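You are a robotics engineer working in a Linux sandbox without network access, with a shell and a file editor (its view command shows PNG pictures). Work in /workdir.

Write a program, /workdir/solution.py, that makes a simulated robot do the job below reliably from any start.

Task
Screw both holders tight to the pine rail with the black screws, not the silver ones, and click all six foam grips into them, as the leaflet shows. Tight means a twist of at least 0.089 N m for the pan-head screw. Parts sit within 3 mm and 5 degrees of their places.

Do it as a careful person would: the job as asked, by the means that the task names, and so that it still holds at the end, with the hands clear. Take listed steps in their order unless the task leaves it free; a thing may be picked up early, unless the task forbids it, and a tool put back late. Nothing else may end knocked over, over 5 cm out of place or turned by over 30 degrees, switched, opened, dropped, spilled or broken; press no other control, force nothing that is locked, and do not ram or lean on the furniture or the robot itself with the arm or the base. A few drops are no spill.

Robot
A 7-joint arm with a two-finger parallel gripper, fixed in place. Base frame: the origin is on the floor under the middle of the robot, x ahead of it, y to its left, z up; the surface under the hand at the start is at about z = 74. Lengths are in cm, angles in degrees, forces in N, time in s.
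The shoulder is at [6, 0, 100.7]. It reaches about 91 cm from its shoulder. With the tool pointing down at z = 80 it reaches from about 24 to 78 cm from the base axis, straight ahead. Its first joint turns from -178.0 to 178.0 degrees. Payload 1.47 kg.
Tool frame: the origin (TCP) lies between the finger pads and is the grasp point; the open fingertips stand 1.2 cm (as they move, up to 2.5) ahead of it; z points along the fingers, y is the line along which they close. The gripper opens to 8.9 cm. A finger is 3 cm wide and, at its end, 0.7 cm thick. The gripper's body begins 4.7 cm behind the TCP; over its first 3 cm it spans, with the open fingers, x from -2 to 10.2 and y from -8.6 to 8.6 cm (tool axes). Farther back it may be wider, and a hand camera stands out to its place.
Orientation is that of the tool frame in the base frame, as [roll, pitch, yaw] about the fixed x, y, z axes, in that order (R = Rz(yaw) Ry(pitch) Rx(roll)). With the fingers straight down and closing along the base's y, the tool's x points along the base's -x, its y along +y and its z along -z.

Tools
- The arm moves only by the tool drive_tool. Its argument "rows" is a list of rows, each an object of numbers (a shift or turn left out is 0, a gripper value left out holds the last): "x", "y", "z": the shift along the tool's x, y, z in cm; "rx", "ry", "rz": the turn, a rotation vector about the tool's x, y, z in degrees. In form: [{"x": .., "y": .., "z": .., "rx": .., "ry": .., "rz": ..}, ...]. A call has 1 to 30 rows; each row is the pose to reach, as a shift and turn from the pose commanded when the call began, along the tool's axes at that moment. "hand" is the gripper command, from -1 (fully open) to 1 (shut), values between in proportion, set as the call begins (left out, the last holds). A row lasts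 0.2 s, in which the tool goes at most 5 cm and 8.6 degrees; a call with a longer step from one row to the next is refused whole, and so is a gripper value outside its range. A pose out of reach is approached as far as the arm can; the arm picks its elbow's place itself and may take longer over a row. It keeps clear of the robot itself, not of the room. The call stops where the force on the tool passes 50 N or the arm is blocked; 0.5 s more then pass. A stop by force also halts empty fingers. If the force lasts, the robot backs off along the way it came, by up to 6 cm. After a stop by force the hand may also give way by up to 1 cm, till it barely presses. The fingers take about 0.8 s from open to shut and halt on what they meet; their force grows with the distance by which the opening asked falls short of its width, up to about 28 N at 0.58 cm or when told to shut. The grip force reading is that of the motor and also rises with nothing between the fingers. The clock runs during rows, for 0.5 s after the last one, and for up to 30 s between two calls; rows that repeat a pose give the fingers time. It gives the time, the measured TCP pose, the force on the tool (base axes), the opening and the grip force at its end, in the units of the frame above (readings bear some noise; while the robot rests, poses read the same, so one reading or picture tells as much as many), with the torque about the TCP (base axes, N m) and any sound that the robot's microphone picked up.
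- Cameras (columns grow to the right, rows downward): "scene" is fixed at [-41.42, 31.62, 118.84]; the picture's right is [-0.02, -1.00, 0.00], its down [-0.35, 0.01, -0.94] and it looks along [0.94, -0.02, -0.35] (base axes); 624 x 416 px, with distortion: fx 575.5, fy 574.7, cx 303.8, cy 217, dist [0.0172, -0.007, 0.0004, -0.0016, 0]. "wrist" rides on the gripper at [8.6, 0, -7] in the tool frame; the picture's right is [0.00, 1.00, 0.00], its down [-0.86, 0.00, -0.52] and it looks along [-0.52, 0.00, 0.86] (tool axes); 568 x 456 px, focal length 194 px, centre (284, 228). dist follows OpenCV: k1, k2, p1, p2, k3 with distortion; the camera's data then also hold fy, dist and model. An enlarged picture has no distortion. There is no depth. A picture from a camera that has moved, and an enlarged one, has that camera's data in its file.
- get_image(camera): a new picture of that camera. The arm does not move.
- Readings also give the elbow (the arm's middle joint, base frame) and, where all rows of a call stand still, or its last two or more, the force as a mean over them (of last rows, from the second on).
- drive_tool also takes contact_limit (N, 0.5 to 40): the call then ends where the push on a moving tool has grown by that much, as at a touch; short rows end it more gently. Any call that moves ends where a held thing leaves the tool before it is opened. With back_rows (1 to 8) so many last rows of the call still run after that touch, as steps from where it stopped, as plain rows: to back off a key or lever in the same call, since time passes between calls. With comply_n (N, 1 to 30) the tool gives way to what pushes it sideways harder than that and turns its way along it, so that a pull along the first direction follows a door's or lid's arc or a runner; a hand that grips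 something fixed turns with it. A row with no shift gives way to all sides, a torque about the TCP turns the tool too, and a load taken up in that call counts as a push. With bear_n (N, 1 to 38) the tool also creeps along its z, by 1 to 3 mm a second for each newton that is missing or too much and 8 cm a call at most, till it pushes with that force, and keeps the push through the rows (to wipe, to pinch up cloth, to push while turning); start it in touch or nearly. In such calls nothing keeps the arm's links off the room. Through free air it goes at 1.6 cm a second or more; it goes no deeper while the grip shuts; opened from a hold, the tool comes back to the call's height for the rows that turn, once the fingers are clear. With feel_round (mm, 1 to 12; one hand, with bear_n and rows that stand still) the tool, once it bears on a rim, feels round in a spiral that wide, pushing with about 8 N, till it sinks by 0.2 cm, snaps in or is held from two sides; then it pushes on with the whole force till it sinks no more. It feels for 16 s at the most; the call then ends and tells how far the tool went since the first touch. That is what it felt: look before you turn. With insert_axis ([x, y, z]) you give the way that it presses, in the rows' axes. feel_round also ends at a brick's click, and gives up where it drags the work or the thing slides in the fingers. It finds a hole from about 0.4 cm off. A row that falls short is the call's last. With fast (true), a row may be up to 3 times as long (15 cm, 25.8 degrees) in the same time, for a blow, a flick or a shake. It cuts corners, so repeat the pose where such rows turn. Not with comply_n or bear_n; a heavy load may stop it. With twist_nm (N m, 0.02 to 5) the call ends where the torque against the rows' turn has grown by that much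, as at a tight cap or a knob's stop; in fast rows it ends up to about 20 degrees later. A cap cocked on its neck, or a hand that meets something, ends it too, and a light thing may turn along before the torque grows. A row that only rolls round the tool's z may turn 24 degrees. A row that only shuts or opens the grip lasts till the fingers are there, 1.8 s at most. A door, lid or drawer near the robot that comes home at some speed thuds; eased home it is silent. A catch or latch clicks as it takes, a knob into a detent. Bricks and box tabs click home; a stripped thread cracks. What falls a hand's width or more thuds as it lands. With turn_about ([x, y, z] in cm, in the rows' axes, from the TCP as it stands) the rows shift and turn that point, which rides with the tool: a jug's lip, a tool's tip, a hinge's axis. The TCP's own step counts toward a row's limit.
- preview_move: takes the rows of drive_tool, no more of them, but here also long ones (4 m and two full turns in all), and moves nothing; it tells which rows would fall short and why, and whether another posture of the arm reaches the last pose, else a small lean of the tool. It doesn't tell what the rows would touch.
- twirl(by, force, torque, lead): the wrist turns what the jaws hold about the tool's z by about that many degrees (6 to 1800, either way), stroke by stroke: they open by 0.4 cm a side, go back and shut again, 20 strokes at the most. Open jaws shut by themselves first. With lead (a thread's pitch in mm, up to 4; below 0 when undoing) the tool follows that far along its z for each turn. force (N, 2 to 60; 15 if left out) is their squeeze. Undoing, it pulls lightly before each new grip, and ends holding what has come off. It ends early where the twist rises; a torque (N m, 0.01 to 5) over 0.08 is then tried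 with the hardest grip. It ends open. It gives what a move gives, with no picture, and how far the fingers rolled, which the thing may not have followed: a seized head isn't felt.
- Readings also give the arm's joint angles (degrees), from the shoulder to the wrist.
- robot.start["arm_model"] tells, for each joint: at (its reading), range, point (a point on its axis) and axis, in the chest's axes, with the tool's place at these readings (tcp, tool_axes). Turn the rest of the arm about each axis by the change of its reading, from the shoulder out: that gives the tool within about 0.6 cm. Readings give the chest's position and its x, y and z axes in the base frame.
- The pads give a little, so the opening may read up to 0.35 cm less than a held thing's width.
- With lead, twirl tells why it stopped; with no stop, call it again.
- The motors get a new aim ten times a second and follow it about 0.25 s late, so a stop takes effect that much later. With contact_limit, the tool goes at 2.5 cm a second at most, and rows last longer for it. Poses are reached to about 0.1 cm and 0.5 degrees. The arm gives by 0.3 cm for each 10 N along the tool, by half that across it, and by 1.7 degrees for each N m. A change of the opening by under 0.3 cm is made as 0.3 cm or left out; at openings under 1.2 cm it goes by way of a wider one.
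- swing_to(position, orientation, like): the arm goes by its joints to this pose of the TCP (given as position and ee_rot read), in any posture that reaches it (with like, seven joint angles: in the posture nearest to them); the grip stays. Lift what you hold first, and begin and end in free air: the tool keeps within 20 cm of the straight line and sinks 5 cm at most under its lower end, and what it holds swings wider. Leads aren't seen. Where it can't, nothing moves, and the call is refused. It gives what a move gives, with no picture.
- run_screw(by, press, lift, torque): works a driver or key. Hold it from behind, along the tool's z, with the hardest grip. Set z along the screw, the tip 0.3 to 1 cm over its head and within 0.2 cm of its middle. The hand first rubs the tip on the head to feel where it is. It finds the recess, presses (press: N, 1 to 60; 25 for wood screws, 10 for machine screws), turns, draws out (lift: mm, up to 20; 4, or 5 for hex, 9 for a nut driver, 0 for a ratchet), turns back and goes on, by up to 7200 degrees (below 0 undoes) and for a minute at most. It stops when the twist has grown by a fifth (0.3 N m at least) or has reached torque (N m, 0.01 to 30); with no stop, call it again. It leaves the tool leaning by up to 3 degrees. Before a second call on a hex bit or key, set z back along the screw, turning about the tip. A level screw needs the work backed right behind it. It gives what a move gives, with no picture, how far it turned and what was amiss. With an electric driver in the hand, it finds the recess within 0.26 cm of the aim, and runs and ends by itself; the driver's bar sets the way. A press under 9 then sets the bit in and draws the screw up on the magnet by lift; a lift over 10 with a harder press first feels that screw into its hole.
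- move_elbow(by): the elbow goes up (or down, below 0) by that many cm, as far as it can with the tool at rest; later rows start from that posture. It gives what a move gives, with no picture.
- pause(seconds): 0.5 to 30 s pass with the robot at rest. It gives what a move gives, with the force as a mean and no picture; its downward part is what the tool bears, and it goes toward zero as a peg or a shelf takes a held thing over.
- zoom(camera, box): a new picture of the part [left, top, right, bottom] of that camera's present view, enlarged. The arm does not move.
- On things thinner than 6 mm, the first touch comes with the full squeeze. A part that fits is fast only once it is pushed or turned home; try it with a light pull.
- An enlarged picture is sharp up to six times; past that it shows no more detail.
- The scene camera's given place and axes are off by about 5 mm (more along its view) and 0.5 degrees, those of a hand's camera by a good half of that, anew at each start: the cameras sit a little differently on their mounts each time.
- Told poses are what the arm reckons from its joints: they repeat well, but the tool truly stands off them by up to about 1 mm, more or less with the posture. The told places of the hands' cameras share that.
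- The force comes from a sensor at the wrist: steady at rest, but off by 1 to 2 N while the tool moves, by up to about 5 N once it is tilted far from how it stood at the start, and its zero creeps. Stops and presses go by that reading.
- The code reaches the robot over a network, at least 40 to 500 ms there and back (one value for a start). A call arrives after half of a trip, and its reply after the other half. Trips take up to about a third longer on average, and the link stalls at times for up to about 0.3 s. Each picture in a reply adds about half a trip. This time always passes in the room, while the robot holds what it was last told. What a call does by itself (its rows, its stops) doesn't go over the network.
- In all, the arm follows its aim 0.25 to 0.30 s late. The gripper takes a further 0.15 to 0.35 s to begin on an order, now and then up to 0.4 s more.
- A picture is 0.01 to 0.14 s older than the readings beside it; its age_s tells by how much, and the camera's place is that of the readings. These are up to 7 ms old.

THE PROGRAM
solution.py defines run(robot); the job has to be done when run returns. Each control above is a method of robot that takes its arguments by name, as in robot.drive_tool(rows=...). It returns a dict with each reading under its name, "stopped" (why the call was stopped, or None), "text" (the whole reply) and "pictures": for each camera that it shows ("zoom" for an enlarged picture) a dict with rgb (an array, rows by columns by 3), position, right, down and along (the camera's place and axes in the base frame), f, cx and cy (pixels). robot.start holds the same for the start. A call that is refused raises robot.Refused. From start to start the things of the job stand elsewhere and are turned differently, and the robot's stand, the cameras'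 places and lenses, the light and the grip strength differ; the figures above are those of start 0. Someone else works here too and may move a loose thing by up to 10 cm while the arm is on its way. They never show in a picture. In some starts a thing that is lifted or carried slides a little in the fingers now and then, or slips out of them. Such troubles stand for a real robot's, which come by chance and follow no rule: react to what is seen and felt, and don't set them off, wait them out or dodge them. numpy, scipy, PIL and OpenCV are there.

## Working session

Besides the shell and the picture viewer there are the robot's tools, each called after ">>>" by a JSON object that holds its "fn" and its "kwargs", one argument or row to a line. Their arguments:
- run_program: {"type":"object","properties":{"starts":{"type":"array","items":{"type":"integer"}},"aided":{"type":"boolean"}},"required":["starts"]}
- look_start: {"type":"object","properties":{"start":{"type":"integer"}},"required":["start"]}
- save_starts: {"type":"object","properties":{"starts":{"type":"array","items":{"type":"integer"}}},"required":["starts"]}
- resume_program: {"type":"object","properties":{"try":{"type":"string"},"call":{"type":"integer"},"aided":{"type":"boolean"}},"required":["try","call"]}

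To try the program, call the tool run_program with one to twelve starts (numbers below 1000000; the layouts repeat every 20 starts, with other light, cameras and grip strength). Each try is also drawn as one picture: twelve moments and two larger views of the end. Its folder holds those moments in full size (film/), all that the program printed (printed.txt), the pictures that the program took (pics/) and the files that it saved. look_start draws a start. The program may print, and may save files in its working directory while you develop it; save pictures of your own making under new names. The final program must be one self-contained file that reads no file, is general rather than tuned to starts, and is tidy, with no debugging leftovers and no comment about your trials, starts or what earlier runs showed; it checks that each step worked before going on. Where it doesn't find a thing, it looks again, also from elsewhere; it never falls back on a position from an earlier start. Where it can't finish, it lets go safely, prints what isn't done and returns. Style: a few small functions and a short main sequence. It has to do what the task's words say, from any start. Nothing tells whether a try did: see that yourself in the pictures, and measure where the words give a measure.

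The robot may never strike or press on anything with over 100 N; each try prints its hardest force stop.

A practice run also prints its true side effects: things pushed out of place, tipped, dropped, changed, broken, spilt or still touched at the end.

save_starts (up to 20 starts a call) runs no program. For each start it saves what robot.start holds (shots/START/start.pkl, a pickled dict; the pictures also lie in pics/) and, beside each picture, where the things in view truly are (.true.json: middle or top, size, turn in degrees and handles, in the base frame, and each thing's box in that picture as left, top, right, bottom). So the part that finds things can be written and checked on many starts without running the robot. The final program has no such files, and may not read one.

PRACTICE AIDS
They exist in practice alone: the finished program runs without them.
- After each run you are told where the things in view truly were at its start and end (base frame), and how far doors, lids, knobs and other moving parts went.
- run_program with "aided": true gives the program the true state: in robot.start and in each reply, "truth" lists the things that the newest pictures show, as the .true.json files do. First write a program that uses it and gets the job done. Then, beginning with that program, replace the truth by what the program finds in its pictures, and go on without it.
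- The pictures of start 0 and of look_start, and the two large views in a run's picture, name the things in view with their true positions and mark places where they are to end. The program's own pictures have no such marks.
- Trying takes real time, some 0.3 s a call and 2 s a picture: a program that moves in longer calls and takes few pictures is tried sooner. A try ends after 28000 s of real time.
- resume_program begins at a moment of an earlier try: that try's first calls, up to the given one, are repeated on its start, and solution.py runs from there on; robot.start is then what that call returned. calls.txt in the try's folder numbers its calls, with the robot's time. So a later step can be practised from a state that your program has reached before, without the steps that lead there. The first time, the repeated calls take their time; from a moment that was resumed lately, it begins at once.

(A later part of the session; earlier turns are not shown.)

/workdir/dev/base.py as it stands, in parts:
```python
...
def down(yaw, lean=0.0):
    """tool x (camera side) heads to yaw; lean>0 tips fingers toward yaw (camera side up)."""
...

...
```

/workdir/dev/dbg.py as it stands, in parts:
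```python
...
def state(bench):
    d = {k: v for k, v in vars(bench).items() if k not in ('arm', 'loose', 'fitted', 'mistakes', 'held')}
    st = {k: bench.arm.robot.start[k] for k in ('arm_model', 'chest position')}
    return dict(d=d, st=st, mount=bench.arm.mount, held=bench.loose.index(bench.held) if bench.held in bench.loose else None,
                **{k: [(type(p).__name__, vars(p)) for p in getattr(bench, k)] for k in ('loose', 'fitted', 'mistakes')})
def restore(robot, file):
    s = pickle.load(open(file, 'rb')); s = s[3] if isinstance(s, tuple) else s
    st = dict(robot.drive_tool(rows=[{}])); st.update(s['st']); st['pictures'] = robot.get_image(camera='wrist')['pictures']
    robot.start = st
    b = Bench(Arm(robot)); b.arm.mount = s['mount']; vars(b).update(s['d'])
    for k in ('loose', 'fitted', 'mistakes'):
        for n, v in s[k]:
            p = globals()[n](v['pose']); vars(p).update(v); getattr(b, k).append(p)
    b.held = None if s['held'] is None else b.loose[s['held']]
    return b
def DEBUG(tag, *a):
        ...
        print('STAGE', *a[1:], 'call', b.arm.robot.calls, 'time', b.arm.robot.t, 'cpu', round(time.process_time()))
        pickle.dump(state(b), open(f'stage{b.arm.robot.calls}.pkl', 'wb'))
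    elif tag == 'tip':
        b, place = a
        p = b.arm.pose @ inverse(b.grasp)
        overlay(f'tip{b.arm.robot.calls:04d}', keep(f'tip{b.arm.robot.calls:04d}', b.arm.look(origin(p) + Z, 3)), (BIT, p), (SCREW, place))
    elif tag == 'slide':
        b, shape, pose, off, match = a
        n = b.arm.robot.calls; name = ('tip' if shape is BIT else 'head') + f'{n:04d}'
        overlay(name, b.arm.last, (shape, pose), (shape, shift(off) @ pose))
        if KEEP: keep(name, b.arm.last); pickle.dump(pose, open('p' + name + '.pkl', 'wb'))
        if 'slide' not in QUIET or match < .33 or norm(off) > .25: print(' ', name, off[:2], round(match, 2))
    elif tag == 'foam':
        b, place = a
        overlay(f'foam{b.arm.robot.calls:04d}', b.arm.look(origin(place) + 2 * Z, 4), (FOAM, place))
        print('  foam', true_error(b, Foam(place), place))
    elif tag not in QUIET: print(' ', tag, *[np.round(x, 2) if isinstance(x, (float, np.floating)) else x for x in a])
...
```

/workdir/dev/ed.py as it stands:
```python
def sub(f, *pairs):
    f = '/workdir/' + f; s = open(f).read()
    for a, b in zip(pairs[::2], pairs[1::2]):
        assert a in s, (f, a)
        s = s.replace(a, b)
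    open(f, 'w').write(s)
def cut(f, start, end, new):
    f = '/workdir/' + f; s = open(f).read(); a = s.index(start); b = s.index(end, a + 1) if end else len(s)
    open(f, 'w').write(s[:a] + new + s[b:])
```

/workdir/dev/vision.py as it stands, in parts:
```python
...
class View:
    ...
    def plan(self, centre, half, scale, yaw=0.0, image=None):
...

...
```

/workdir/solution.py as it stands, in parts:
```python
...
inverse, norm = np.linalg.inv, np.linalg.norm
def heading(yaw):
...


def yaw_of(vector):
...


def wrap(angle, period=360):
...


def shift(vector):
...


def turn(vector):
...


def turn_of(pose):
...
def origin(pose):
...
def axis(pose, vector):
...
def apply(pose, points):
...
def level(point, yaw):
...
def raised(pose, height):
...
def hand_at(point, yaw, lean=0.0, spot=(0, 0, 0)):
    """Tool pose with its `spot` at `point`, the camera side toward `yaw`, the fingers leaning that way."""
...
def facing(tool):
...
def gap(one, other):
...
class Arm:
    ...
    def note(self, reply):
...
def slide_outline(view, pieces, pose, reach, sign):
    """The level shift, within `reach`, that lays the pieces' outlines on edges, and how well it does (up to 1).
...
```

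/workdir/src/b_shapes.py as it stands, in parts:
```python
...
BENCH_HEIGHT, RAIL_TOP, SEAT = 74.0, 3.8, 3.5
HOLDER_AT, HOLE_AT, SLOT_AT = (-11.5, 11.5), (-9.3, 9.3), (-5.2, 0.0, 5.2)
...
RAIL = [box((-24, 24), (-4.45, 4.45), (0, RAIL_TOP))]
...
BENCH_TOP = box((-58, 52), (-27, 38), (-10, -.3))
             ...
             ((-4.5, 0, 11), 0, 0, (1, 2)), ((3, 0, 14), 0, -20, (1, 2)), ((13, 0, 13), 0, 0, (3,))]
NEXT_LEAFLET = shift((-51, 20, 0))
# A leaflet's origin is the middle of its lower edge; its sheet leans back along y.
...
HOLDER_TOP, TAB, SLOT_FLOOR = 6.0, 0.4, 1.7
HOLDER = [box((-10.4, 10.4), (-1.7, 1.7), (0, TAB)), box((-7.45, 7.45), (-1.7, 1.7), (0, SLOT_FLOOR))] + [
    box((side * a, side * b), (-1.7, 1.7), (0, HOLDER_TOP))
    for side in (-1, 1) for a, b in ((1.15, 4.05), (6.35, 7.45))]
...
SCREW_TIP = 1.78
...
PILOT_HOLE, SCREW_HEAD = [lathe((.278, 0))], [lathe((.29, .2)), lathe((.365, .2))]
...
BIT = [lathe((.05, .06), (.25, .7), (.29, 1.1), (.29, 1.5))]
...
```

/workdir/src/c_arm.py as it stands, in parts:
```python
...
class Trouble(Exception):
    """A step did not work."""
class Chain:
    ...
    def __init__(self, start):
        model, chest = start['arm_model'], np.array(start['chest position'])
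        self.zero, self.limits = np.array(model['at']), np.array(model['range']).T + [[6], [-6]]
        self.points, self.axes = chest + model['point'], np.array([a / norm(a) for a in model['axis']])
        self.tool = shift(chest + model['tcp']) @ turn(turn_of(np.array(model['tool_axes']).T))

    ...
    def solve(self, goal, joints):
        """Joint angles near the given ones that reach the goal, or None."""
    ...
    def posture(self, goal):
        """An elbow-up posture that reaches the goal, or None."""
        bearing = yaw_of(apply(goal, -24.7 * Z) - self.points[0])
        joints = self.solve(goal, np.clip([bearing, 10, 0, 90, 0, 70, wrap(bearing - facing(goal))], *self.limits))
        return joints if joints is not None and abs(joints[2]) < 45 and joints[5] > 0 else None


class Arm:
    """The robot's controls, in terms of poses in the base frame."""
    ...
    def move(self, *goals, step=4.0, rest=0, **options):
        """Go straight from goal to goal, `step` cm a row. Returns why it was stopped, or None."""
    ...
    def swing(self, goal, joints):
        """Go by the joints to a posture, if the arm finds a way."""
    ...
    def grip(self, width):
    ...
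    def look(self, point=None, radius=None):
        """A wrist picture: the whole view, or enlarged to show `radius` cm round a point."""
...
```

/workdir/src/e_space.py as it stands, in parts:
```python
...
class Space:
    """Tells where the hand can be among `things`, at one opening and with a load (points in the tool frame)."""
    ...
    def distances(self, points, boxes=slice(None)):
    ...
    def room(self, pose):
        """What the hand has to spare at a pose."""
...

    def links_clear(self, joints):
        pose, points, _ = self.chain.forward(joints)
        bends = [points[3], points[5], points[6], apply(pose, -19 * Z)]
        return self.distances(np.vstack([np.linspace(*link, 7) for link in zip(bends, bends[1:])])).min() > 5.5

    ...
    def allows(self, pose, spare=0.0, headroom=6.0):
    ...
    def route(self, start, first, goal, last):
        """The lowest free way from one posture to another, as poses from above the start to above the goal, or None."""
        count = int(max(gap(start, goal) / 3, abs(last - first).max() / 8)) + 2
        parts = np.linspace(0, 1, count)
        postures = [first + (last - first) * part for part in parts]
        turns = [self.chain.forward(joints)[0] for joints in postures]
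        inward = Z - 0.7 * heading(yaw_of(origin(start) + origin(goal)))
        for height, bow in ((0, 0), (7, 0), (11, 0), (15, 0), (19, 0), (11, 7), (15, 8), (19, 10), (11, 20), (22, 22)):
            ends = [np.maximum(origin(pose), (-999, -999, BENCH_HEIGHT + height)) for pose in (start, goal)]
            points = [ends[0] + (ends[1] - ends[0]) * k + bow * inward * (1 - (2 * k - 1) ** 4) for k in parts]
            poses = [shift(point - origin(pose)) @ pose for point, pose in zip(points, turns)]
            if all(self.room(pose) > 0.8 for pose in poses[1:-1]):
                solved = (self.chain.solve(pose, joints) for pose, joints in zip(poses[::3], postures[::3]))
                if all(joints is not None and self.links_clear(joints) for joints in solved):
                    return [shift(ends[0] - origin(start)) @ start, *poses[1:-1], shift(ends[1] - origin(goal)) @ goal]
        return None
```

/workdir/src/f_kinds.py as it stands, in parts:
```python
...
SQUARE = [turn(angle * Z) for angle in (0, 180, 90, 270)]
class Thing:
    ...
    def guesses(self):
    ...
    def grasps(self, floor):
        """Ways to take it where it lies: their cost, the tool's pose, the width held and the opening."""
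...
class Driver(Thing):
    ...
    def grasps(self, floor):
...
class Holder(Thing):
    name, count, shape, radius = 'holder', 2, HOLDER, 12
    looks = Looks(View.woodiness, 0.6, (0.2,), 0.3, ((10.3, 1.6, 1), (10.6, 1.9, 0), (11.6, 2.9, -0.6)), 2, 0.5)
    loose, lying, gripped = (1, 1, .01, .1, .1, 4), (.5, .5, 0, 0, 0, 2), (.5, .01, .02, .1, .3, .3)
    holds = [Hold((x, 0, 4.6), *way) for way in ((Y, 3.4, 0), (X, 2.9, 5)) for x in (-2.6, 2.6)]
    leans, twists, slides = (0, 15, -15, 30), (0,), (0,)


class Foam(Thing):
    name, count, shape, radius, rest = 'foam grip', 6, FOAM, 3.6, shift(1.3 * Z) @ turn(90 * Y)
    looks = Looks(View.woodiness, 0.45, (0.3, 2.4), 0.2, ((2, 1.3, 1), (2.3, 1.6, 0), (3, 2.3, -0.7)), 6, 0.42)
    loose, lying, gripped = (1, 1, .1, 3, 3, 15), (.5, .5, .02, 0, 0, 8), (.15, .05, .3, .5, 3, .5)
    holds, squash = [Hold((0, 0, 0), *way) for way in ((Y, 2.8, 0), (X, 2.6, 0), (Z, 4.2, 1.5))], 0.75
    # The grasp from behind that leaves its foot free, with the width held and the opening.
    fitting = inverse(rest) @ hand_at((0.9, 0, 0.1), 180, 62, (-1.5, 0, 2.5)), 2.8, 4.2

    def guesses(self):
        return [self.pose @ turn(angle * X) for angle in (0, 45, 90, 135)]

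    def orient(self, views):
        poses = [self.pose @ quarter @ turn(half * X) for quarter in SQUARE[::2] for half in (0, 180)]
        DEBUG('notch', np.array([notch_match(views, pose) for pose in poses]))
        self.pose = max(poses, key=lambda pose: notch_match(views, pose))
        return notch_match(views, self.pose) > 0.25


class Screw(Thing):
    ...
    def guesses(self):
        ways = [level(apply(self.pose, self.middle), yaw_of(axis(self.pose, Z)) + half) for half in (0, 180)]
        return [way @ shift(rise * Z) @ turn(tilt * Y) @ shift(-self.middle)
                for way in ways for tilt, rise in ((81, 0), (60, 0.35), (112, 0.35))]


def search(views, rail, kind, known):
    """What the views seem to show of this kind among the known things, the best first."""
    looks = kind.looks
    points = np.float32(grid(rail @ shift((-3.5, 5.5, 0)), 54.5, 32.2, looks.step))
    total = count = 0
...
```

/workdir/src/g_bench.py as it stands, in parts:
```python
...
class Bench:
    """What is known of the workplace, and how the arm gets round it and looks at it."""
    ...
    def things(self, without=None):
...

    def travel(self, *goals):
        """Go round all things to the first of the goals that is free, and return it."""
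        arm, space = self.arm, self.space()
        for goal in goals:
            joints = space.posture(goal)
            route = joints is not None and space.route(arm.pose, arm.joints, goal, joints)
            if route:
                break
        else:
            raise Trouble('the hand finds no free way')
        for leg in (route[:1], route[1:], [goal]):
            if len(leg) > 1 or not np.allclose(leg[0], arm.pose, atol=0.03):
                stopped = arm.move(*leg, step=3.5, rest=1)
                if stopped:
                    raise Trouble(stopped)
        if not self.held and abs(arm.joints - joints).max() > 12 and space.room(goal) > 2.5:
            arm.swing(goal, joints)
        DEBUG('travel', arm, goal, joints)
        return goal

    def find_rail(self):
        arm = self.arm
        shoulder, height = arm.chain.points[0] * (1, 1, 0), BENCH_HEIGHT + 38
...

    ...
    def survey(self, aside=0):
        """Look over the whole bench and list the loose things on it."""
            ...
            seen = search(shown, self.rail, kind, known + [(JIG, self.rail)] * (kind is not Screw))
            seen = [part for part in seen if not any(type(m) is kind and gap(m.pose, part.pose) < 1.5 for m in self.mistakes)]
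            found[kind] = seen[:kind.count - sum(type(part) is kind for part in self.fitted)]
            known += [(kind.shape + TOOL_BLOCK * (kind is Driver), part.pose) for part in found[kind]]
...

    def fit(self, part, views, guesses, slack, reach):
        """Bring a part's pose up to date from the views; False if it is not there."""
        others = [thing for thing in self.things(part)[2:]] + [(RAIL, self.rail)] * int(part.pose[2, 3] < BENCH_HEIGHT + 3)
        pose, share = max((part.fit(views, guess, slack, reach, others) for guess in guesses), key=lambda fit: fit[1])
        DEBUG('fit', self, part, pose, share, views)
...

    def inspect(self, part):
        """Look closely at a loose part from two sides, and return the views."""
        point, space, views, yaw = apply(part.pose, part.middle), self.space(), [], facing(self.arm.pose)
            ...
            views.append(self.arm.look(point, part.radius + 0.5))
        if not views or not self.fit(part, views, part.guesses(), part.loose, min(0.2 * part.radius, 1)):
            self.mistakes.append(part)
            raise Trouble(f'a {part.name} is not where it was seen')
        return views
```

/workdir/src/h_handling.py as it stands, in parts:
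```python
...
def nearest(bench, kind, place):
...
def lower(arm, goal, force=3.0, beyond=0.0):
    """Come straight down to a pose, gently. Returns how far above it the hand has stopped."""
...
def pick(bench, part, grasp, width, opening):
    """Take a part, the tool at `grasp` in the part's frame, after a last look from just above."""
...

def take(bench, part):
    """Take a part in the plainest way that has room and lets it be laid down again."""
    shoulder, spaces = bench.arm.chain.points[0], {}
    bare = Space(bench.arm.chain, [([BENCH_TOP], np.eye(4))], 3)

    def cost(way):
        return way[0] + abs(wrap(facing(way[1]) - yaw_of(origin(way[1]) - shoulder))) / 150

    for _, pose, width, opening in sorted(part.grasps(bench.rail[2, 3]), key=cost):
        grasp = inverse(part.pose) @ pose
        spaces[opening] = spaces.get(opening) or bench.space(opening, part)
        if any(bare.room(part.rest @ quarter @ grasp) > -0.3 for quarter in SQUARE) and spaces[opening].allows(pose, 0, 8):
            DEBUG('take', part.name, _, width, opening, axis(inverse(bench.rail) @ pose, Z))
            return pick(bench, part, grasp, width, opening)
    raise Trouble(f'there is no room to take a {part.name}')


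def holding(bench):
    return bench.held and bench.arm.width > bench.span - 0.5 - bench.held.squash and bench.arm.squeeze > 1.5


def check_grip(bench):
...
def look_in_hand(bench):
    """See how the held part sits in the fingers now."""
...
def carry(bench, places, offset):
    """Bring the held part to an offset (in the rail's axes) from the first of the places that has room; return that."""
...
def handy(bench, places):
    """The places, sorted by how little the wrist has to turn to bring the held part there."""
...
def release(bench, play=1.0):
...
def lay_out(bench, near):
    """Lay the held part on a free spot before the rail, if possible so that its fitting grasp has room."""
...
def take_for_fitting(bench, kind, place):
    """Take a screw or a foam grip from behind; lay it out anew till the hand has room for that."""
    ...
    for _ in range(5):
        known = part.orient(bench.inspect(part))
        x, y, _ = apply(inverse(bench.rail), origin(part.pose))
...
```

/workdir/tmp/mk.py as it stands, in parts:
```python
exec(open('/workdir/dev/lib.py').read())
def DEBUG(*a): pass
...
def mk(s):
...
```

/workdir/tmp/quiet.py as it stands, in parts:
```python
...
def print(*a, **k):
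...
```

>>> {"fn": "resume_program", "kwargs": {
  "try": "031_start8",
  "call": 220
}}

```text
start 8: the program ran to its end; ended at 441 s after 102 calls; force stops 0; side effects: hr holder2 is still touched; picture: runs/044_start8/film.png
truly, at the start (base frame, cm): three-slot holder middle [41.2, 12.7, 77.0], turned 91.0 degrees; three-slot holder middle [43.6, -21.0, 77.0], turned -96.0 degrees; foam grip middle [56.5, 29.7, 75.3], turned 43.0 degrees; foam grip middle [47.0, 39.9, 75.3], turned -109.0 degrees; foam grip middle [55.4, 36.4, 75.3], turned -12.0 degrees; foam grip middle [64.8, 38.7, 75.3], turned -175.0 degrees; foam grip middle [68.2, 29.0, 75.3], turned -33.0 degrees; foam grip middle [66.7, -6.1, 75.3], turned 9.0 degrees; boxed screw middle [38.0, 27.8, 74.7], turned 40.0 degrees; boxed screw middle [37.8, 31.6, 74.7], turned -147.0 degrees; screw carton middle [39.0, 29.7, 74.8], turned -86.0 degrees; boxed screw middle [40.7, 27.8, 74.7], turned 168.0 degrees; boxed screw middle [40.2, 31.7, 74.7], turned -133.0 degrees
truly, at the end (base frame, cm): three-slot holder middle [57.0, 4.2, 80.5], turned 90.0 degrees; three-slot holder middle [57.1, -18.7, 81.9], turned -90.0 degrees; foam grip middle [56.5, 29.7, 75.3], turned 43.0 degrees; foam grip middle [47.0, 39.9, 75.3], turned -109.0 degrees; foam grip middle [55.4, 36.4, 75.3], turned -12.0 degrees; foam grip middle [64.8, 38.7, 75.3], turned -175.0 degrees; foam grip middle [68.2, 29.0, 75.3], turned -33.0 degrees; foam grip middle [66.7, -6.1, 75.3], turned 9.0 degrees; pan-head screw middle [54.9, -34.7, 74.3], turned -111.0 degrees; pan-head screw middle [39.1, -7.1, 74.3], turned 133.0 degrees; rack top rail middle [57.0, -7.3, 75.9], turned -90.0 degrees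; tool block middle [57.7, -42.8, 77.5], turned -66.0 degrees; screw block middle [42.0, -40.8, 75.1], turned -90.0 degrees; leaflet middle [84.0, -1.4, 87.3], turned -92.0 degrees
(1.2, 0.9, 0.6, 0.4, 0.3) {}
[ 0  3 -1  2] [-1 -1  6  1] [ 2  2 -1  1] [-1 -6 -1 -4] [ 1  6 -3  1]
[-1 -5  3  2] [ 0  8 -6  2] [-1 -1  3 -3] [3 0 7 2] [-1 -1 -1  2]
[ 6  3 -2  2] [ 2 -1  3 -3] [ 2  0 -7  2] [1 1 0 2] [-4  4 -4  2]
[ 6 -8  9 -1] [ 4 -3 -1  3] [-7 -1 -5 -2] [0 4 3 3] [ 2  4 -1 -2]
(1.2, 0.9, 0.6, 0.4, 0.3) {'rest': 3}
[ 2 -8 11 -3] [ 1  3 -2  2] [ 0  3 -2  2] [-1 -1  0 -1] [ 3 -1  3 -1]
[ 2  2 -1 -1] [-6  0 -4 -1] [ 4  4  6 -1] [ 1 -7 -3  4] [-2  6 -3 -1]
[ 7  5 -4  1] [-2 -8  1  1] [-2  3 -3  1] [ 2  3  4 -4] [ 1  2 -1  1]
[2 3 1 0] [4 2 0 1] [-6 -1  1  1] [ 3 -1  2  1] [4 1 1 1]
(1.2, 0.9, 0.6, 0.4, 0.3) {'step': 0.08}
[ 3 -1  1  0] [6 4 5 0] [-5 -2  2  0] [ 6  1 -7  0] [-4 -2  4  0]
[3 1 1 1] [4 0 2 1] [-8 -2  8  1] [ 6  3 -5  1] [ 3  7  5 -2]
[ 2  1  8 -2] [-3 -2 -4  1] [-1  4  0  1] [-2  4  4  1] [-1 -6 -8  1]
[4 8 0 0] [-3  3  4  0] [-1 -5 -2  0] [-4 -1 -1  0] [10  3 -4  0]
(0.5, 0.5, 0.5, 0.5, 0.3) {}
[ -7 -13   2   4] [ 5  3  1 -1] [-4  2 -3 -1] [ 6  2 -6 -1] [-4 -1  4  4]
[-3 -3 -5  1] [-4 -2  0  1] [ 9  2 -1  1] [-6 -5 -2  0] [-2  7  8  1]
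[-1 -9 -3  1] [ 0  4 -2  2] [ 0  4 -5  2] [ 1 -8  4 -3] [1 3 2 2]
[1 9 2 2] [  0 -15   5   0] [-4  1 -4  0] [-4 -1 -3  0] [ 7 -2  6  0]
```

```bash
cd /workdir && cat > tmp/t.py <<'E'
def run(robot):
    f = '/workdir/runs/031_start8/pose0220.pkl'
    b = restore(robot, f); arm = b.arm
    def go(rows, **kw):
        p = arm.pose
        arm.note(robot.drive_tool(rows=rows, **kw))
        d = inverse(p) @ arm.pose; r = rows[-1]
        return np.r_[100 * (origin(d) - [r.get(k, 0) for k in 'xyz']), 10 * turn_of(d)[2]].round().astype(int)
    print('still', *[go([{}] * 2) for k in range(4)])
    for s in (.003, .01, .03, .06, .12):
        print(s, *[go([{'x': s * (-1) ** k}]) for k in range(7)])
    print('many', *[go([{'z': .02 * j * (-1) ** k} for j in range(1, 16)]) for k in range(6)])
    print('contact', *[go([{'z': .1 * j * (-1) ** k} for j in range(1, 4)], contact_limit=3) for k in range(6)])
    go([{'y': 1}])
    for kw in ({}, {}, {}, dict(insert_axis=[.5, 0, 1])):
        try: print('bear', kw, go([{}] * 6, bear_n=2, **kw), arm.force)
        except robot.Refused as e: print(e)
        go([{'z': -.5}])
E
cat src/*.py dev/dbg.py tmp/t.py > solution.py
```

```text
(no output)
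```

>>> {"fn": "resume_program", "kwargs": {
  "try": "031_start8",
  "call": 220
}}

```text
start 8: the program ran to its end; ended at 378 s after 62 calls; force stops 0; side effects: hr holder2 is still touched; picture: runs/045_start8/film.png
truly, at the start (base frame, cm): three-slot holder middle [41.2, 12.7, 77.0], turned 91.0 degrees; three-slot holder middle [43.6, -21.0, 77.0], turned -96.0 degrees; foam grip middle [56.5, 29.7, 75.3], turned 43.0 degrees; foam grip middle [47.0, 39.9, 75.3], turned -109.0 degrees; foam grip middle [55.4, 36.4, 75.3], turned -12.0 degrees; foam grip middle [64.8, 38.7, 75.3], turned -175.0 degrees; foam grip middle [68.2, 29.0, 75.3], turned -33.0 degrees; foam grip middle [66.7, -6.1, 75.3], turned 9.0 degrees; boxed screw middle [38.0, 27.8, 74.7], turned 40.0 degrees; boxed screw middle [37.8, 31.6, 74.7], turned -147.0 degrees; screw carton middle [39.0, 29.7, 74.8], turned -86.0 degrees; boxed screw middle [40.7, 27.8, 74.7], turned 168.0 degrees; boxed screw middle [40.2, 31.7, 74.7], turned -133.0 degrees
truly, at the end (base frame, cm): three-slot holder middle [57.0, 4.2, 80.5], turned 90.0 degrees; three-slot holder middle [55.9, -19.2, 82.0], turned -90.0 degrees; foam grip middle [56.5, 29.7, 75.3], turned 43.0 degrees; foam grip middle [47.0, 39.9, 75.3], turned -109.0 degrees; foam grip middle [55.4, 36.4, 75.3], turned -12.0 degrees; foam grip middle [64.8, 38.7, 75.3], turned -175.0 degrees; foam grip middle [68.2, 29.0, 75.3], turned -33.0 degrees; foam grip middle [66.7, -6.1, 75.3], turned 9.0 degrees; pan-head screw middle [54.9, -34.7, 74.3], turned -111.0 degrees; pan-head screw middle [39.1, -7.1, 74.3], turned 133.0 degrees; rack top rail middle [57.0, -7.3, 75.9], turned -90.0 degrees;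 way bar (green end pushed in: it drives in; red: o middle [57.2, -43.0, 84.8], slid to 0.5 (shut -0.5, open 0.5); electric cross screwdriver middle [57.6, -42.8, 89.9], turned -66.0 degrees; tool block middle [57.7, -42.8, 77.5], turned -66.0 degrees; screw block middle [42.0, -40.8, 75.1], turned -90.0 degrees; leaflet middle [84.0, -1.4, 87.3], turned -92.0 degrees
truly, parts that move: way bar (green end pushed in: it drives in; red: o slides from -5 (shut) to 5 (open) mm: 5 at the start, 5 to 5 on the way, 5 at the end
still [0 0 0 0] [0 0 0 0] [0 0 0 0] [0 0 0 0]
0.003 [0 0 0 0] [0 0 0 0] [0 0 0 0] [0 0 0 0] [0 0 0 0] [0 0 0 0] [0 0 0 0]
0.01 [-1  0  0  0] [1 0 0 0] [-1  0  0  0] [1 0 0 0] [-1  0  0  0] [1 0 0 0] [-1  0  0  0]
0.03 [-3  0  0  0] [3 0 0 0] [-3  0  0  0] [3 0 0 0] [-3  0  0  0] [3 0 0 0] [-3  0  0  0]
0.06 [ 5 -1  0  0] [-7  0  3  0] [-5  0 -1  0] [6 0 0 0] [-6  0  0  0] [6 0 0 0] [-6  1  0  0]
0.12 [ 8  0 -5  0] [ 2 -2  1  0] [-3 -1  3  0] [1 4 3 0] [-1 -3 -1  0] [ 1  1 -7 -1] [-3  0  3  1]
many [ 1 -1  1  0] [ 1 -2  0  0] [-1  2 -6  0] [ 1 -3  4  0] [-3 -1 -5  0] [ 4 11  3  0]
contact [-2 -9  0  0] [-1  3  1  0] [ 2 -4  8  0] [0 4 0 0] [ 0 -1 -3  0] [ 0  1 -2  0]
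bear {} [ 4  3 40  0] [ 0.25 -0.56 -0.16]
bear {} [-2  6 43  0] [ 0.18 -0.53 -0.19]
bear {} [ 1  1 40  0] [ 0.14 -0.54 -0.19]
bear {'insert_axis': [0.5, 0, 1]} [17 -2 46  0] [ 0.22 -0.53 -0.18]
```

```bash
cd /workdir && cp -r src tmp/src_031 && python - <<'E'
import sys; sys.path.insert(0,'dev')
from ed import *
sub('src/c_arm.py', "np.array(model['range']).T + [[6], [-6]]", "np.array(model['range']).T",
"""        return joints if joints is not None and abs(joints[2]) < 45 and joints[5] > 0 else None""",
"""        easy = joints is not None and abs(joints - self.limits).min() > 6 and abs(joints[2]) < 45 and joints[5] > 0
        return joints if easy else None""")
sub('src/e_space.py', """    def links_clear(""", """    def in_sight(self, point, eye):
        return self.distances(point + np.geomspace(0.02, 1, 30)[:, None] * (eye - point)).min() > 0.15

    def links_clear(""")
sub('src/f_kinds.py', """                for way in ways for tilt, rise in ((81, 0), (60, 0.35), (112, 0.35))]
""", """                for way in ways for tilt, rise in ((81, 0), (60, 0.35), (112, 0.35))]

    def orient(self, views):
        shank = axis(self.pose, Z)
        self.pose = level(origin(self.pose), yaw_of(shank)) @ turn(np.degrees(np.arccos(shank[2])) * Y)
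        return True
""", """(.5, .01, .02, .1, .3, .3)
""", """(.5, .01, .02, .1, .3, .3)
    set_down, seated = (.3, .3, .3, 2, 2, 1), (.15, .15, 0, 0, 0, .1)
""")
cut('src/g_bench.py', "    def travel(", "    def find_rail(", '''    def plan(self, space, goals):
        """The first of the goals that can be reached, its posture, and the routes there: direct, or else by way of HOME."""
        arm, home = self.arm, self.rail @ HOME
        for stops, goal in itertools.product(([], [home]), goals):
            poses = [arm.pose, *stops, goal]
            postures = [arm.joints] + [space.posture(pose) for pose in poses[1:]]
            if all(joints is not None for joints in postures):
                routes = [space.route(*leg) for leg in zip(poses, postures, poses[1:], postures[1:])]
                if all(routes):
                    return goal, postures[-1], routes
        raise Trouble('the hand finds no free way')

    def travel(self, *goals):
        """Go round all things to the first of the goals that is free, and return it."""
        arm, space = self.arm, self.space()
        goal, joints, routes = self.plan(space, goals)
        for leg in (leg for route in routes for leg in (route[:1], route[1:-1], route[-1:])):
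            if len(leg) > 1 or not np.allclose(leg[0], arm.pose, atol=0.15):
                stopped = arm.move(*leg, step=3.5, rest=1)
                if stopped:
                    raise Trouble(stopped)
        if not self.held and abs(arm.joints - joints).max() > 12 and space.room(goal) > 2.5:
            arm.swing(goal, joints)
        DEBUG('travel', arm, goal, joints)
        return goal

''')
sub('src/e_space.py', """                    return [shift(ends[0] - origin(start)) @ start, *poses[1:-1], shift(ends[1] - origin(goal)) @ goal]""",
"""                    return [shift(ends[0] - origin(start)) @ start, *poses[1:-1], shift(ends[1] - origin(goal)) @ goal, goal]""",
"as poses from above the start to above the goal, or None.", "as poses (up, across and down), or None.")
sub('src/g_bench.py', "if len(leg) > 1 or not np.allclose(leg[0], arm.pose, atol=0.15):", "if len(leg) > 1 or norm(leg[0] - arm.pose) > 0.1:")
sub('src/b_shapes.py', "NEXT_LEAFLET = shift((-51, 20, 0))", "HOME, NEXT_LEAFLET = hand_at((0, -12, 26), 90, 15), shift((-51, 20, 0))")
sub('src/g_bench.py', """            seen = [part for part in seen if not any(type(m) is kind and gap(m.pose, part.pose) < 1.5 for m in self.mistakes)]
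""", """            seen.sort(key=lambda part: sum(gap(mistake, part.pose) < 1.5 for mistake in self.mistakes))
""", "self.mistakes.append(part)", "self.mistakes.append(part.pose)",
'''    def inspect(self, part):
        """Look closely at a loose part from two sides, and return the views."""''', '''    def inspect(self, part, slack=None):
        """Look closely at a part from two sides. Returns whether that has shown which way round it lies."""''',
"part.guesses(), part.loose, min", "part.guesses(), slack or part.loose, min",
"        return views\n", "        return part.orient(views)\n")
sub('src/h_handling.py', "known = part.orient(bench.inspect(part))", "known = bench.inspect(part)")
cut('src/h_handling.py', "def take(", "def holding(", '''def take(bench, part):
    """Take a part in the plainest way that has room, keeps it in sight and lets it be laid down again."""
    arm, spaces = bench.arm, {}
    bare, eye = Space(arm.chain, [([BENCH_TOP], np.eye(4))], 3), apply(inverse(arm.camera.tool), arm.camera.eye)

    def cost(way):
        return way[0] + abs(wrap(facing(way[1]) - yaw_of(origin(way[1]) - arm.chain.points[0]))) / 150

    for _, pose, width, opening in sorted(part.grasps(bench.rail[2, 3]), key=cost):
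        grasp = inverse(part.pose) @ pose
        space = spaces[opening] = spaces.get(opening) or bench.space(opening, part)
        if (space.in_sight(apply(part.pose, part.middle), apply(raised(pose, part.hover), eye))
                and any(bare.room(part.rest @ quarter @ grasp) > -0.3 for quarter in SQUARE) and space.allows(pose, 0, 8)):
            DEBUG('take', part.name, _, width, opening, axis(inverse(bench.rail) @ pose, Z))
            return pick(bench, part, grasp, width, opening)
    raise Trouble(f'there is no room to take a {part.name}')


''')
sub('dev/dbg.py', "('arm', 'loose', 'fitted', 'mistakes', 'held')", "('arm', 'loose', 'fitted', 'held')", "for k in ('loose', 'fitted', 'mistakes')})", "for k in ('loose', 'fitted')})", "    for k in ('loose', 'fitted', 'mistakes'):", "    for k in ('loose', 'fitted'):")
sub('dev/lib.py', "    for k in ('loose', 'fitted', 'mistakes'):", "    for k in ('loose', 'fitted'):")
E
cat > src/i_job.py <<'E'
# ---------------------------------------------------------------- the job


def look_over(bench):
    """Find the rail and the loose things; where one is missing, look again from elsewhere."""
    if not bench.arm.mount.any():
        bench.find_rail()
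    for aside in (0, 4, -4):
        bench.survey(aside)
        if len(bench.loose + bench.fitted) == Driver.count + Holder.count + Foam.count + Screw.count:
            return


def clear_jig(bench):
    """Fetch the screws that lie too close to the rail to be reached once the holders are on."""
    for part in bench.loose:
        if isinstance(part, Screw) and (abs(origin(inverse(bench.rail) @ part.pose)) < (31, 9, 9)).all():
            bench.inspect(part)
            take(bench, part)
            lay_out(bench, part.pose)


def count_as_fitted(bench, part):
    bench.loose.remove(part)
    bench.fitted.append(part)


def on_holder(bench, number, x, height):
    """An upright pose on the left (0) or right (1) holder, `x` to the right of its middle."""
    pose = bench.fitted[number].pose
    return pose @ SQUARE[int(axis(pose, X) @ axis(bench.rail, X) < 0)] @ shift((x, 0, height))


def sight_holder(bench, number, place):
    """The rail has play in its jig: see where a holder is now, and return where a place on it has gone."""
    holder = bench.fitted[number]
    before = holder.pose
    if not bench.fit(holder, [bench.arm.look(origin(place), 7)], [before], holder.seated, 0.5):
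        raise Trouble('a holder is not where it was seated')
    return holder.pose @ inverse(before) @ place


def feel_home(bench, place, hover, slack, stride):
    """Lower the held part into its place; while it rests on the rim, try again on a spiral round it."""
    arm = bench.arm
    for count in range(16):
        aim = shift(stride * np.sqrt(count) * heading(137.5 * count)) @ place @ bench.grasp
        arm.move(raised(aim, hover), step=0.5, rest=1)
        check_grip(bench)
        above = lower(arm, aim, 2.5, 0.2)
        DEBUG('home', count, origin(inverse(place) @ arm.pose @ inverse(bench.grasp))[:2], above)
        if above < slack:
            return check_grip(bench)
        arm.move(raised(aim, hover), step=0.5)
    raise Trouble(f'the {bench.held.name} does not sink into its place')


def set_in_recess(bench, recess):
    """Put the held holder into a recess, aiming by the pilot hole on the camera's side."""
    arm = bench.arm
    place = carry(bench, handy(bench, [recess @ half for half in SQUARE[:2]]), (0, -3.6, 1.3))
    look_in_hand(bench)
    hole = max((place @ shift(x * X) for x in HOLE_AT), key=lambda hole: origin(hole) @ axis(arm.pose, X))
    off, match = slide_outline(arm.look(origin(hole), 2.5), PILOT_HOLE, hole, 0.6, 1)
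    DEBUG('slide', bench, PILOT_HOLE, hole, off, match)
    place = shift(off * (match > 0.6)) @ place
    arm.move(raised(place @ bench.grasp, 1.3), step=1)
    feel_home(bench, place, 0.8, 0.12, 0.03)
    release(bench)


def seat_holder(bench, number):
    recess = bench.rail @ shift((HOLDER_AT[number], 0, SEAT))
    holder = nearest(bench, Holder, recess)
    bench.inspect(holder)
    for _ in range(4):
        take(bench, holder)
        set_in_recess(bench, recess)
        bench.inspect(holder, holder.set_down)
        DEBUG('seated', apply(inverse(recess) @ holder.pose, HOLDER[0])[::2, 2], origin(inverse(recess) @ holder.pose))
        if apply(inverse(recess) @ holder.pose, HOLDER[0])[:, 2].max() < TAB + 0.17:
            return count_as_fitted(bench, holder)
    raise Trouble('a holder does not lie flat in its recess')


def facing_holder(bench, point, x, twists):
    """Upright poses at the end `x` of a holder, the fingers pointing at it or, by a twist, away from the robot."""
    away = yaw_of(axis(bench.rail, Y)) - yaw_of(axis(bench.grasp, Z))
    return [level(point, away + np.sign(x) * (90 - twist)) for twist in twists]


def start_screw(bench, number, x):
    """Stand a screw in its hole."""
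    head = on_holder(bench, number, x, SCREW_TIP)
    take_for_fitting(bench, Screw, head)
    screw = bench.held
    place = carry(bench, facing_holder(bench, origin(head), x, (0, 12, 24, 36, 48)), (0, -3.4, 1.3))
    look_in_hand(bench)
    place = sight_holder(bench, number, place)
    bench.arm.move(raised(place @ bench.grasp, 1.3), step=1)
    feel_home(bench, place, 0.9, 0.3, 0.06)
    release(bench)
    count_as_fitted(bench, screw)


def find_tip(bench):
    """See where the tip of the held screwdriver is, and take that as a tilt in the fingers."""
    arm, driver = bench.arm, bench.held
    look_in_hand(bench)
    off, match = slide_outline(arm.look(origin(driver.pose), 3), BIT, driver.pose, 1.3, -1)
    DEBUG('slide', bench, BIT, driver.pose, off, match)
    if match < 0.4:
        raise Trouble('the tip of the screwdriver is not in sight')
    lever = origin(driver.pose) - origin(arm.pose)
    tilt = turn(np.degrees(np.cross(lever, off) / (lever @ lever)))
    bench.grasp = inverse(shift(origin(driver.pose) + off) @ tilt @ shift(-origin(driver.pose)) @ driver.pose) @ arm.pose


def bring_driver(bench, number, x):
    """Bring the screwdriver over a standing screw, sighting its tip against the holder; return its pose in the head."""
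    arm = bench.arm
    if not bench.held:
        driver = nearest(bench, Driver, bench.stand)
        bench.inspect(driver)
        bench.stand = driver.pose
        take(bench, driver)
    places = facing_holder(bench, origin(on_holder(bench, number, x, SCREW_TIP)), x, (70, 80, 60, 90, 50))
    place = carry(bench, places, (-4 * np.sign(x), -4.5, 5))
    find_tip(bench)
    arm.move(shift(axis(bench.rail, (0, -4.5, 3))) @ place @ bench.grasp, raised(place @ bench.grasp, 1.4), step=1.5, rest=1)
    place = sight_holder(bench, number, place)
    off, match = slide_outline(arm.look(origin(place), 2), SCREW_HEAD, place, 0.3, 0)
    DEBUG('slide', bench, SCREW_HEAD, place, off, match)
    return shift(off * (match > 0.25)) @ place


def press(arm, aim, sound, force):
    """Press down along an upright line, harder and harder, till a sound is heard; False if the force is reached first."""
    free = arm.force[2]
    for _ in range(16):
        arm.move(raised(aim, arm.pose[2, 3] - aim[2, 3] - 0.3), step=0.1, rest=8)
        if sound in arm.heard or arm.force[2] - free > force or arm.pose[2, 3] < aim[2, 3] - 2:
            break
    DEBUG('press', _, arm.pose[2, 3] - aim[2, 3], arm.force[2] - free, arm.torque)
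    return sound in arm.heard


def draw_bit_out(bench, place, force, torque):
    """Lift the bit, which binds in a tight screw: give way till the wrist feels only the force and torque it had before."""
    arm = bench.arm
    for count in range(25):
        tip, pull = arm.pose @ inverse(bench.grasp), arm.force - force
        twist = (arm.torque - torque - np.cross(origin(tip) - origin(arm.pose), pull) / 100)[2]
        DEBUG('draw', origin(inverse(place) @ tip), pull, twist)
        if tip[2, 3] > place[2, 3] - 0.4 and pull[2] > -1:
            return arm.move(raised(arm.pose, 2), step=0.5)
        rise = 0.3 if pull[2] > 2 or pull[2] > -1.5 and abs(twist) < 0.1 else 0.1 * np.sign(pull[2] + 3)
        back = np.clip(6 * twist, -2, 2) + (-1) ** count * (pull[2] < -1.5)
        arm.move(shift([*np.clip(0.04 * pull[:2], -0.15, 0.15), rise]) @ tip @ turn(back * Z) @ bench.grasp, rest=3)
    raise Trouble('the bit sticks in a screw')


def drive_screw(bench, number, x):
    """Drive a screw till the clutch clicks, with its head down on the holder."""
    arm, place = bench.arm, bring_driver(bench, number, x)
    aim = place @ bench.grasp
    arm.move(raised(aim, 1), rest=3)
    force, torque = arm.force, arm.torque
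    above = lower(arm, aim, 2, 0.4)
    DEBUG('touch', above, origin(inverse(place) @ arm.pose @ inverse(bench.grasp)))
    tight = press(arm, aim, 'click', 20) and arm.pose[2, 3] < aim[2, 3] - 0.85 and arm.torque[2] - torque[2] > TIGHT
    draw_bit_out(bench, place, force, torque)
    if not tight:
        raise Trouble('a screw is not tight')


def put_driver_back(bench):
    if bench.held:
        feel_home(bench, carry(bench, [bench.stand], 8 * Z), 7.3, 1.5, 0.25)
        release(bench, 2)


def drop_foam(bench, number, x):
    """Set a foam grip's foot into its pocket, well in the middle, and let it slide down."""
    entry = on_holder(bench, number, x, HOLDER_TOP + 0.8)
    take_for_fitting(bench, Foam, entry)
    foam = bench.held
    entry = sight_holder(bench, number, carry(bench, handy(bench, [entry @ half for half in SQUARE[:2]]), 2.5 * Z))
    feel_home(bench, entry, 1.8, 0.6, 0.1)
    for _ in range(5):
        if gap(bench.arm.pose, raised(entry @ bench.grasp, bench.arm.pose[2, 3] - (entry @ bench.grasp)[2, 3])) < 0.05:
            break
        bench.arm.move(raised(entry @ bench.grasp, bench.arm.pose[2, 3] - (entry @ bench.grasp)[2, 3]), rest=1)
    DEBUG('entry', _, origin(inverse(entry) @ bench.arm.pose @ inverse(bench.grasp)), bench.arm.width, bench.arm.squeeze)
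    release(bench)
    foam.pose = on_holder(bench, number, x, SLOT_FLOOR + 2.1)
    count_as_fitted(bench, foam)


def click_foam(bench, number, x):
    """Press a foam grip home with the shut fingers."""
    arm, top = bench.arm, on_holder(bench, number, x, SLOT_FLOOR + 4.2)
    arm.grip(0)
    over = bench.travel(*(top @ hand_at(4 * Z, yaw, 0, 2.5 * Z) for yaw in (90, -90)))
    above = lower(arm, raised(over, -4), 4)
    DEBUG('top', above)
    snapped = 'snap' in arm.heard or press(arm, raised(over, -4), 'snap', 36)
    arm.move(over, step=1, rest=1)
    DEBUG('foam', bench, raised(top, -2.1))
    if not snapped:
        raise Trouble('a foam grip has not clicked')


def empty_hand(bench):
    if holding(bench):
        put_driver_back(bench) if isinstance(bench.held, Driver) else lay_out(bench, bench.arm.pose)
    bench.held = None


def withdraw(bench):
    empty_hand(bench)
    if bench.rail is not None:
        bench.travel(bench.rail @ HOME)


def attempt(bench, step, *details):
    """Do a step; after trouble, empty the hand, see where everything lies now and try again."""
    for tries in range(6):
        try:
            if tries and step not in (look_over, withdraw):
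                empty_hand(bench)
                look_over(bench)
            step(bench, *details)
            return True
        except (Trouble, bench.arm.robot.Refused) as trouble:
            print(f'Trouble: {trouble}.')
    return False


def run(robot):
    bench = Bench(Arm(robot))
    holes, slots = (list(itertools.product((0, 1), places)) for places in (HOLE_AT, SLOT_AT))
    steps = [(look_over,), (clear_jig,), (seat_holder, 0), (seat_holder, 1)]
    steps += [(step, *hole) for step in (start_screw, drive_screw) for hole in holes] + [(put_driver_back,)]
    steps += [(step, *slot) for slot in slots for step in (drop_foam, click_foam)]
    while steps and attempt(bench, *steps[0]):
        DEBUG('stage', bench, steps[0][0].__name__, *steps[0][1:])
        steps.pop(0)
    attempt(bench, withdraw)
    for step, *details in steps:
        print('Not done:', step.__name__.replace('_', ' '), *details)
E
sed -i "s/('Trying', /('Trouble', /" tmp/quiet.py
python - <<'E'
import sys; sys.path.insert(0,'/workdir/dev')
from ed import *
sub('dev/dbg.py', "('tip' if shape is BIT else 'head')", "('tip' if shape is BIT else 'head' if shape is SCREW_HEAD else 'hole')")
sub('src/g_bench.py', """        others = [thing for thing in self.things(part)[2:]] + [(RAIL, self.rail)] * int(part.pose[2, 3] < BENCH_HEIGHT + 3)
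""", """        others = self.things(part)[2:] + [(RAIL, self.rail)] * int(part.pose[2, 3] < BENCH_HEIGHT + 3)
        if self.held not in (None, part):
            others.append((self.held.shape, self.arm.pose @ inverse(self.grasp)))
""")
E
cat > tmp/quiet.py <<'E'
import builtins, io
_log = open('log.txt', 'w', buffering=1); _seen = []
def print(*a, **k):
    builtins.print(*a, **k, file=_log)
    t = ' '.join(map(str, a))
    if any(w in t for w in ('Trouble', 'Not done', 'STOPPED', 'thud', 'crack', 'Done', '!!')) and t[:8] + str(len(t) * (t[0] != 'N')) not in _seen[-1:]:
        builtins.print(t[:110]); _seen.append(t[:8] + str(len(t) * (t[0] != 'N')))
E
cat src/*.py dev/dbg.py tmp/quiet.py > solution.py; python -m pyflakes solution.py 2>/dev/null | head; python -c "import solution"; rm -f log.txt; cat tmp/mk.py
```

```text
exec(open('/workdir/dev/lib.py').read())
def DEBUG(*a): pass
import types
def mk(s):
    R,T=truths(s)
    st=load(f'/workdir/shots/{s}/start.pkl')
    arm=Arm(types.SimpleNamespace(start=st)); b=Bench(arm); b.rail=R; b.leaflet=R@shift((0,16,0))@SHEET_LEAN
    for t in T:
        c=np.array(t['centre']); f=level([c[0],c[1],74],t.get('yaw',0)); n=t['name']
        if n=='leaflet':
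            f=f if axis(f,Y)@axis(R,Y)>0 else f@turn(180*Z)
            b.leaflet=f@shift((0,-7,0))@SHEET_LEAN
        if n=='electric cross screwdriver': b.stand=f@Driver.rest; b.loose.append(Driver(b.stand))
        for k,K in (('thre',Holder),('foam',Foam),('pan-',Screw)):
            if n[:4]==k: b.loose.append(K(f@K.rest))
    return b,T
if __name__=='__main__':
  for s in range(20):
    b,T=mk(s); out=[]
    for p in b.loose:
        q=apply(inverse(b.rail),origin(p.pose))
        res=[]
        for mounted in (0,1):
            b.fitted=[Holder(b.rail@shift((u,0,SEAT))) for u in HOLDER_AT]*mounted
            if mounted and (type(p) in (Holder,Driver) or abs(q[0])>30 or q[1]<-9): continue
            got=[]
            DEBUG=lambda tag,n,c,*a: got.append(round(c,1))
            pick=lambda *a: None
            t0=time.time()
            try: take(b,p)
            except Trouble: got.append('NONE')
            res.append(got[0]); 
            if time.time()-t0>3: res.append('%.0fs'%(time.time()-t0))
        if any(r=='NONE' or (not isinstance(r,str) and r>-.5) for r in res) and type(p) is not Driver or 'NONE' in res: out.append((p.name[:4],*q[:2].round().astype(int).tolist(),*map(str,res)))
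    print(s,[t['now'] for t in T if 'way bar' in t['name']],out)
```

```bash
cd /workdir && python - <<'E'
import sys; sys.path.insert(0,'/workdir/dev')
from ed import *
sub('src/i_job.py', "# ---------------------------------------------------------------- the job\n\n", "# ---------------------------------------------------------------- the job\n\nTIGHT = 0.089  # N m\n\n",
"""    release(bench)
    count_as_fitted(bench, screw)""", """    release(bench)
    off, match = slide_outline(bench.arm.look(origin(place), 2), SCREW_HEAD, place, 0.3, 0)
    DEBUG('slide', bench, SCREW_HEAD, place, off, match)
    count_as_fitted(bench, screw)""")
sub('src/f_kinds.py', "(Z, 4.2, 1.5))], 0.75", "(Z, 4.2, 1.5))], 0.45")
E
cat src/*.py dev/dbg.py tmp/quiet.py > solution.py; python tmp/mk.py
```

```text
0 [0.5] [('scre', 26, -8, '0.3', '0.3')]
1 [0.5] [('foam', -10, 9, '-0.1', '-0.1')]
2 [0.5] [('scre', 46, -6, '-0.3'), ('scre', 30, -1, '0.3', '0.3')]
3 [0.5] [('foam', -21, 19, '0.9', '0.9'), ('foam', -19, -19, '-0.1')]
4 [0.5] [('foam', -44, 10, '0.7'), ('foam', -30, 16, '0.7', '0.7')]
5 [0.5] [('foam', -49, 14, '0.1')]
6 [0.5] [('foam', -50, 11, '0.7'), ('foam', -21, 29, '5.6', '5.6')]
7 [0.5] [('foam', -11, 8, '-0.1', '-0.1'), ('scre', 40, -8, '2.4')]
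8 [0.5] [('scre', 13, -8, '0.6', '2.2'), ('scre', 28, -2, 'NONE', 'NONE')]
9 [0.5] [('foam', -41, 15, '0.9'), ('foam', -34, 14, '1.7'), ('scre', 15, 7, 'NONE', 'NONE'), ('scre', 48, -11, '-0.3')]
10 [0.5] [('foam', -3, -12, '-0.1'), ('scre', 45, -3, '-0.3')]
11 [0.5] [('scre', 11, -7, '3.5', 'NONE')]
12 [0.5] [('foam', -49, 8, '0.2'), ('scre', 49, -16, '0.5')]
13 [0.5] [('foam', -29, 2, '-0.1', '-0.1'), ('scre', 37, 10, 'NONE')]
14 [0.5] [('scre', 41, -10, '-0.3')]
15 [0.5] [('foam', -28, 17, '0.7', '0.7')]
16 [0.5] [('scre', 41, -2, '3.6')]
17 [0.5] [('foam', -34, 15, '-0.3'), ('scre', 49, -19, '1.1')]
18 [0.5] [('foam', -37, 15, '0.9'), ('foam', -21, 21, '1.7', '1.7'), ('scre', 48, -13, '3.6')]
19 [0.5] [('scre', 33, -7, '-0.3'), ('scre', 31, -7, '1.6')]
```

```bash
cd /workdir && cat > tmp/k.py <<'E'
__name__='x'
exec(open('/workdir/tmp/mk.py').read())
for s,uv in ((8,(28,-2)),(9,(15,7)),(13,(37,10))):
    b,T=mk(s); I=inverse(b.rail)
    p=min(b.loose,key=lambda p:norm(apply(I,origin(p.pose))[:2]-uv))
    print(s,'screw',apply(I,apply(p.pose,p.middle)),round(yaw_of(axis(I@p.pose,Z))),'stand',origin(I@b.stand),round(yaw_of(axis(I@b.stand,X))),'shoulder',apply(I,b.arm.chain.points[0]))
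    arm=b.arm; eye=apply(inverse(arm.camera.tool), arm.camera.eye); sp={}; res=[]
    for c,pose,w,o in p.grasps(74):
        space=sp[o]=sp.get(o) or b.space(o,p)
        r=space.room(pose)
        if r>-.6:
            pt=apply(p.pose,p.middle); e=apply(raised(pose,p.hover),eye)
            j=arm.chain.posture(pose)
            res.append((round(r,2),round(c,1),w,round(o,1),round(facing(I@pose)),round(np.degrees(np.arcsin(axis(pose,X)[2]))),round(space.distances(pt+np.geomspace(.02,1,30)[:,None]*(e-pt)).min(),2),j is not None, j is not None and space.links_clear(j), j is not None and arm.chain.solve(raised(pose,8),j) is not None))
    res.sort(reverse=True)
    for r in res[:3]+[r for r in res if r[7]][:6]: print('  ',*r)
E
python tmp/k.py
```

```text
8 screw [27.41 -2.1   0.38] -21 stand [35.5  0.6  0.6] 24 shoulder [ -7.32 -51.03  26.72]
   -0.15 1.4 0.9 1.6 -21 30 0.97 True True True
   -0.18 5.1 0.9 3.1 9 30 0.97 True True True
   -0.22 3.9 0.9 2.4 -6 42 0.98 True True True
   -0.15 1.4 0.9 1.6 -21 30 0.97 True True True
   -0.18 5.1 0.9 3.1 9 30 0.97 True True True
   -0.22 3.9 0.9 2.4 -6 42 0.98 True True True
   -0.25 5.7 0.9 3.1 9 42 0.98 True True True
   -0.27 4.2 0.9 4.0 9 30 0.97 True True True
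   -0.27 3.0 0.9 3.2 -6 42 0.98 True True True
9 screw [14.36  6.44  0.38] 73 stand [35.    3.75  0.6 ] 23 shoulder [  1.9  -57.76  26.71]
   -0.06 2.5 0.9 2.4 88 15 0.09 True True True
   -0.06 2.5 0.9 2.4 -92 -15 -0.7 True True True
   -0.08 1.6 0.9 3.2 88 15 0.09 True True True
   -0.06 2.5 0.9 2.4 88 15 0.09 True True True
   -0.06 2.5 0.9 2.4 -92 -15 -0.7 True True True
   -0.08 1.6 0.9 3.2 88 15 0.09 True True True
   -0.08 1.6 0.9 3.2 -92 -15 -0.7 True True True
   -0.19 2.4 0.9 3.2 88 30 0.07 True True True
   -0.21 3.3 0.9 2.4 88 30 0.07 True True True
13 screw [37.19 10.04 16.6 ] 0 stand [37.19 10.04  0.6 ] -32 shoulder [ -8.05 -57.69  26.69]
   3.0 13.4 4.1 6.2 148 -46 9.75 False False False
   3.0 5.5 4.1 6.2 -122 -52 9.73 False False False
   3.0 4.9 4.1 6.2 -122 -46 9.75 False False False
```

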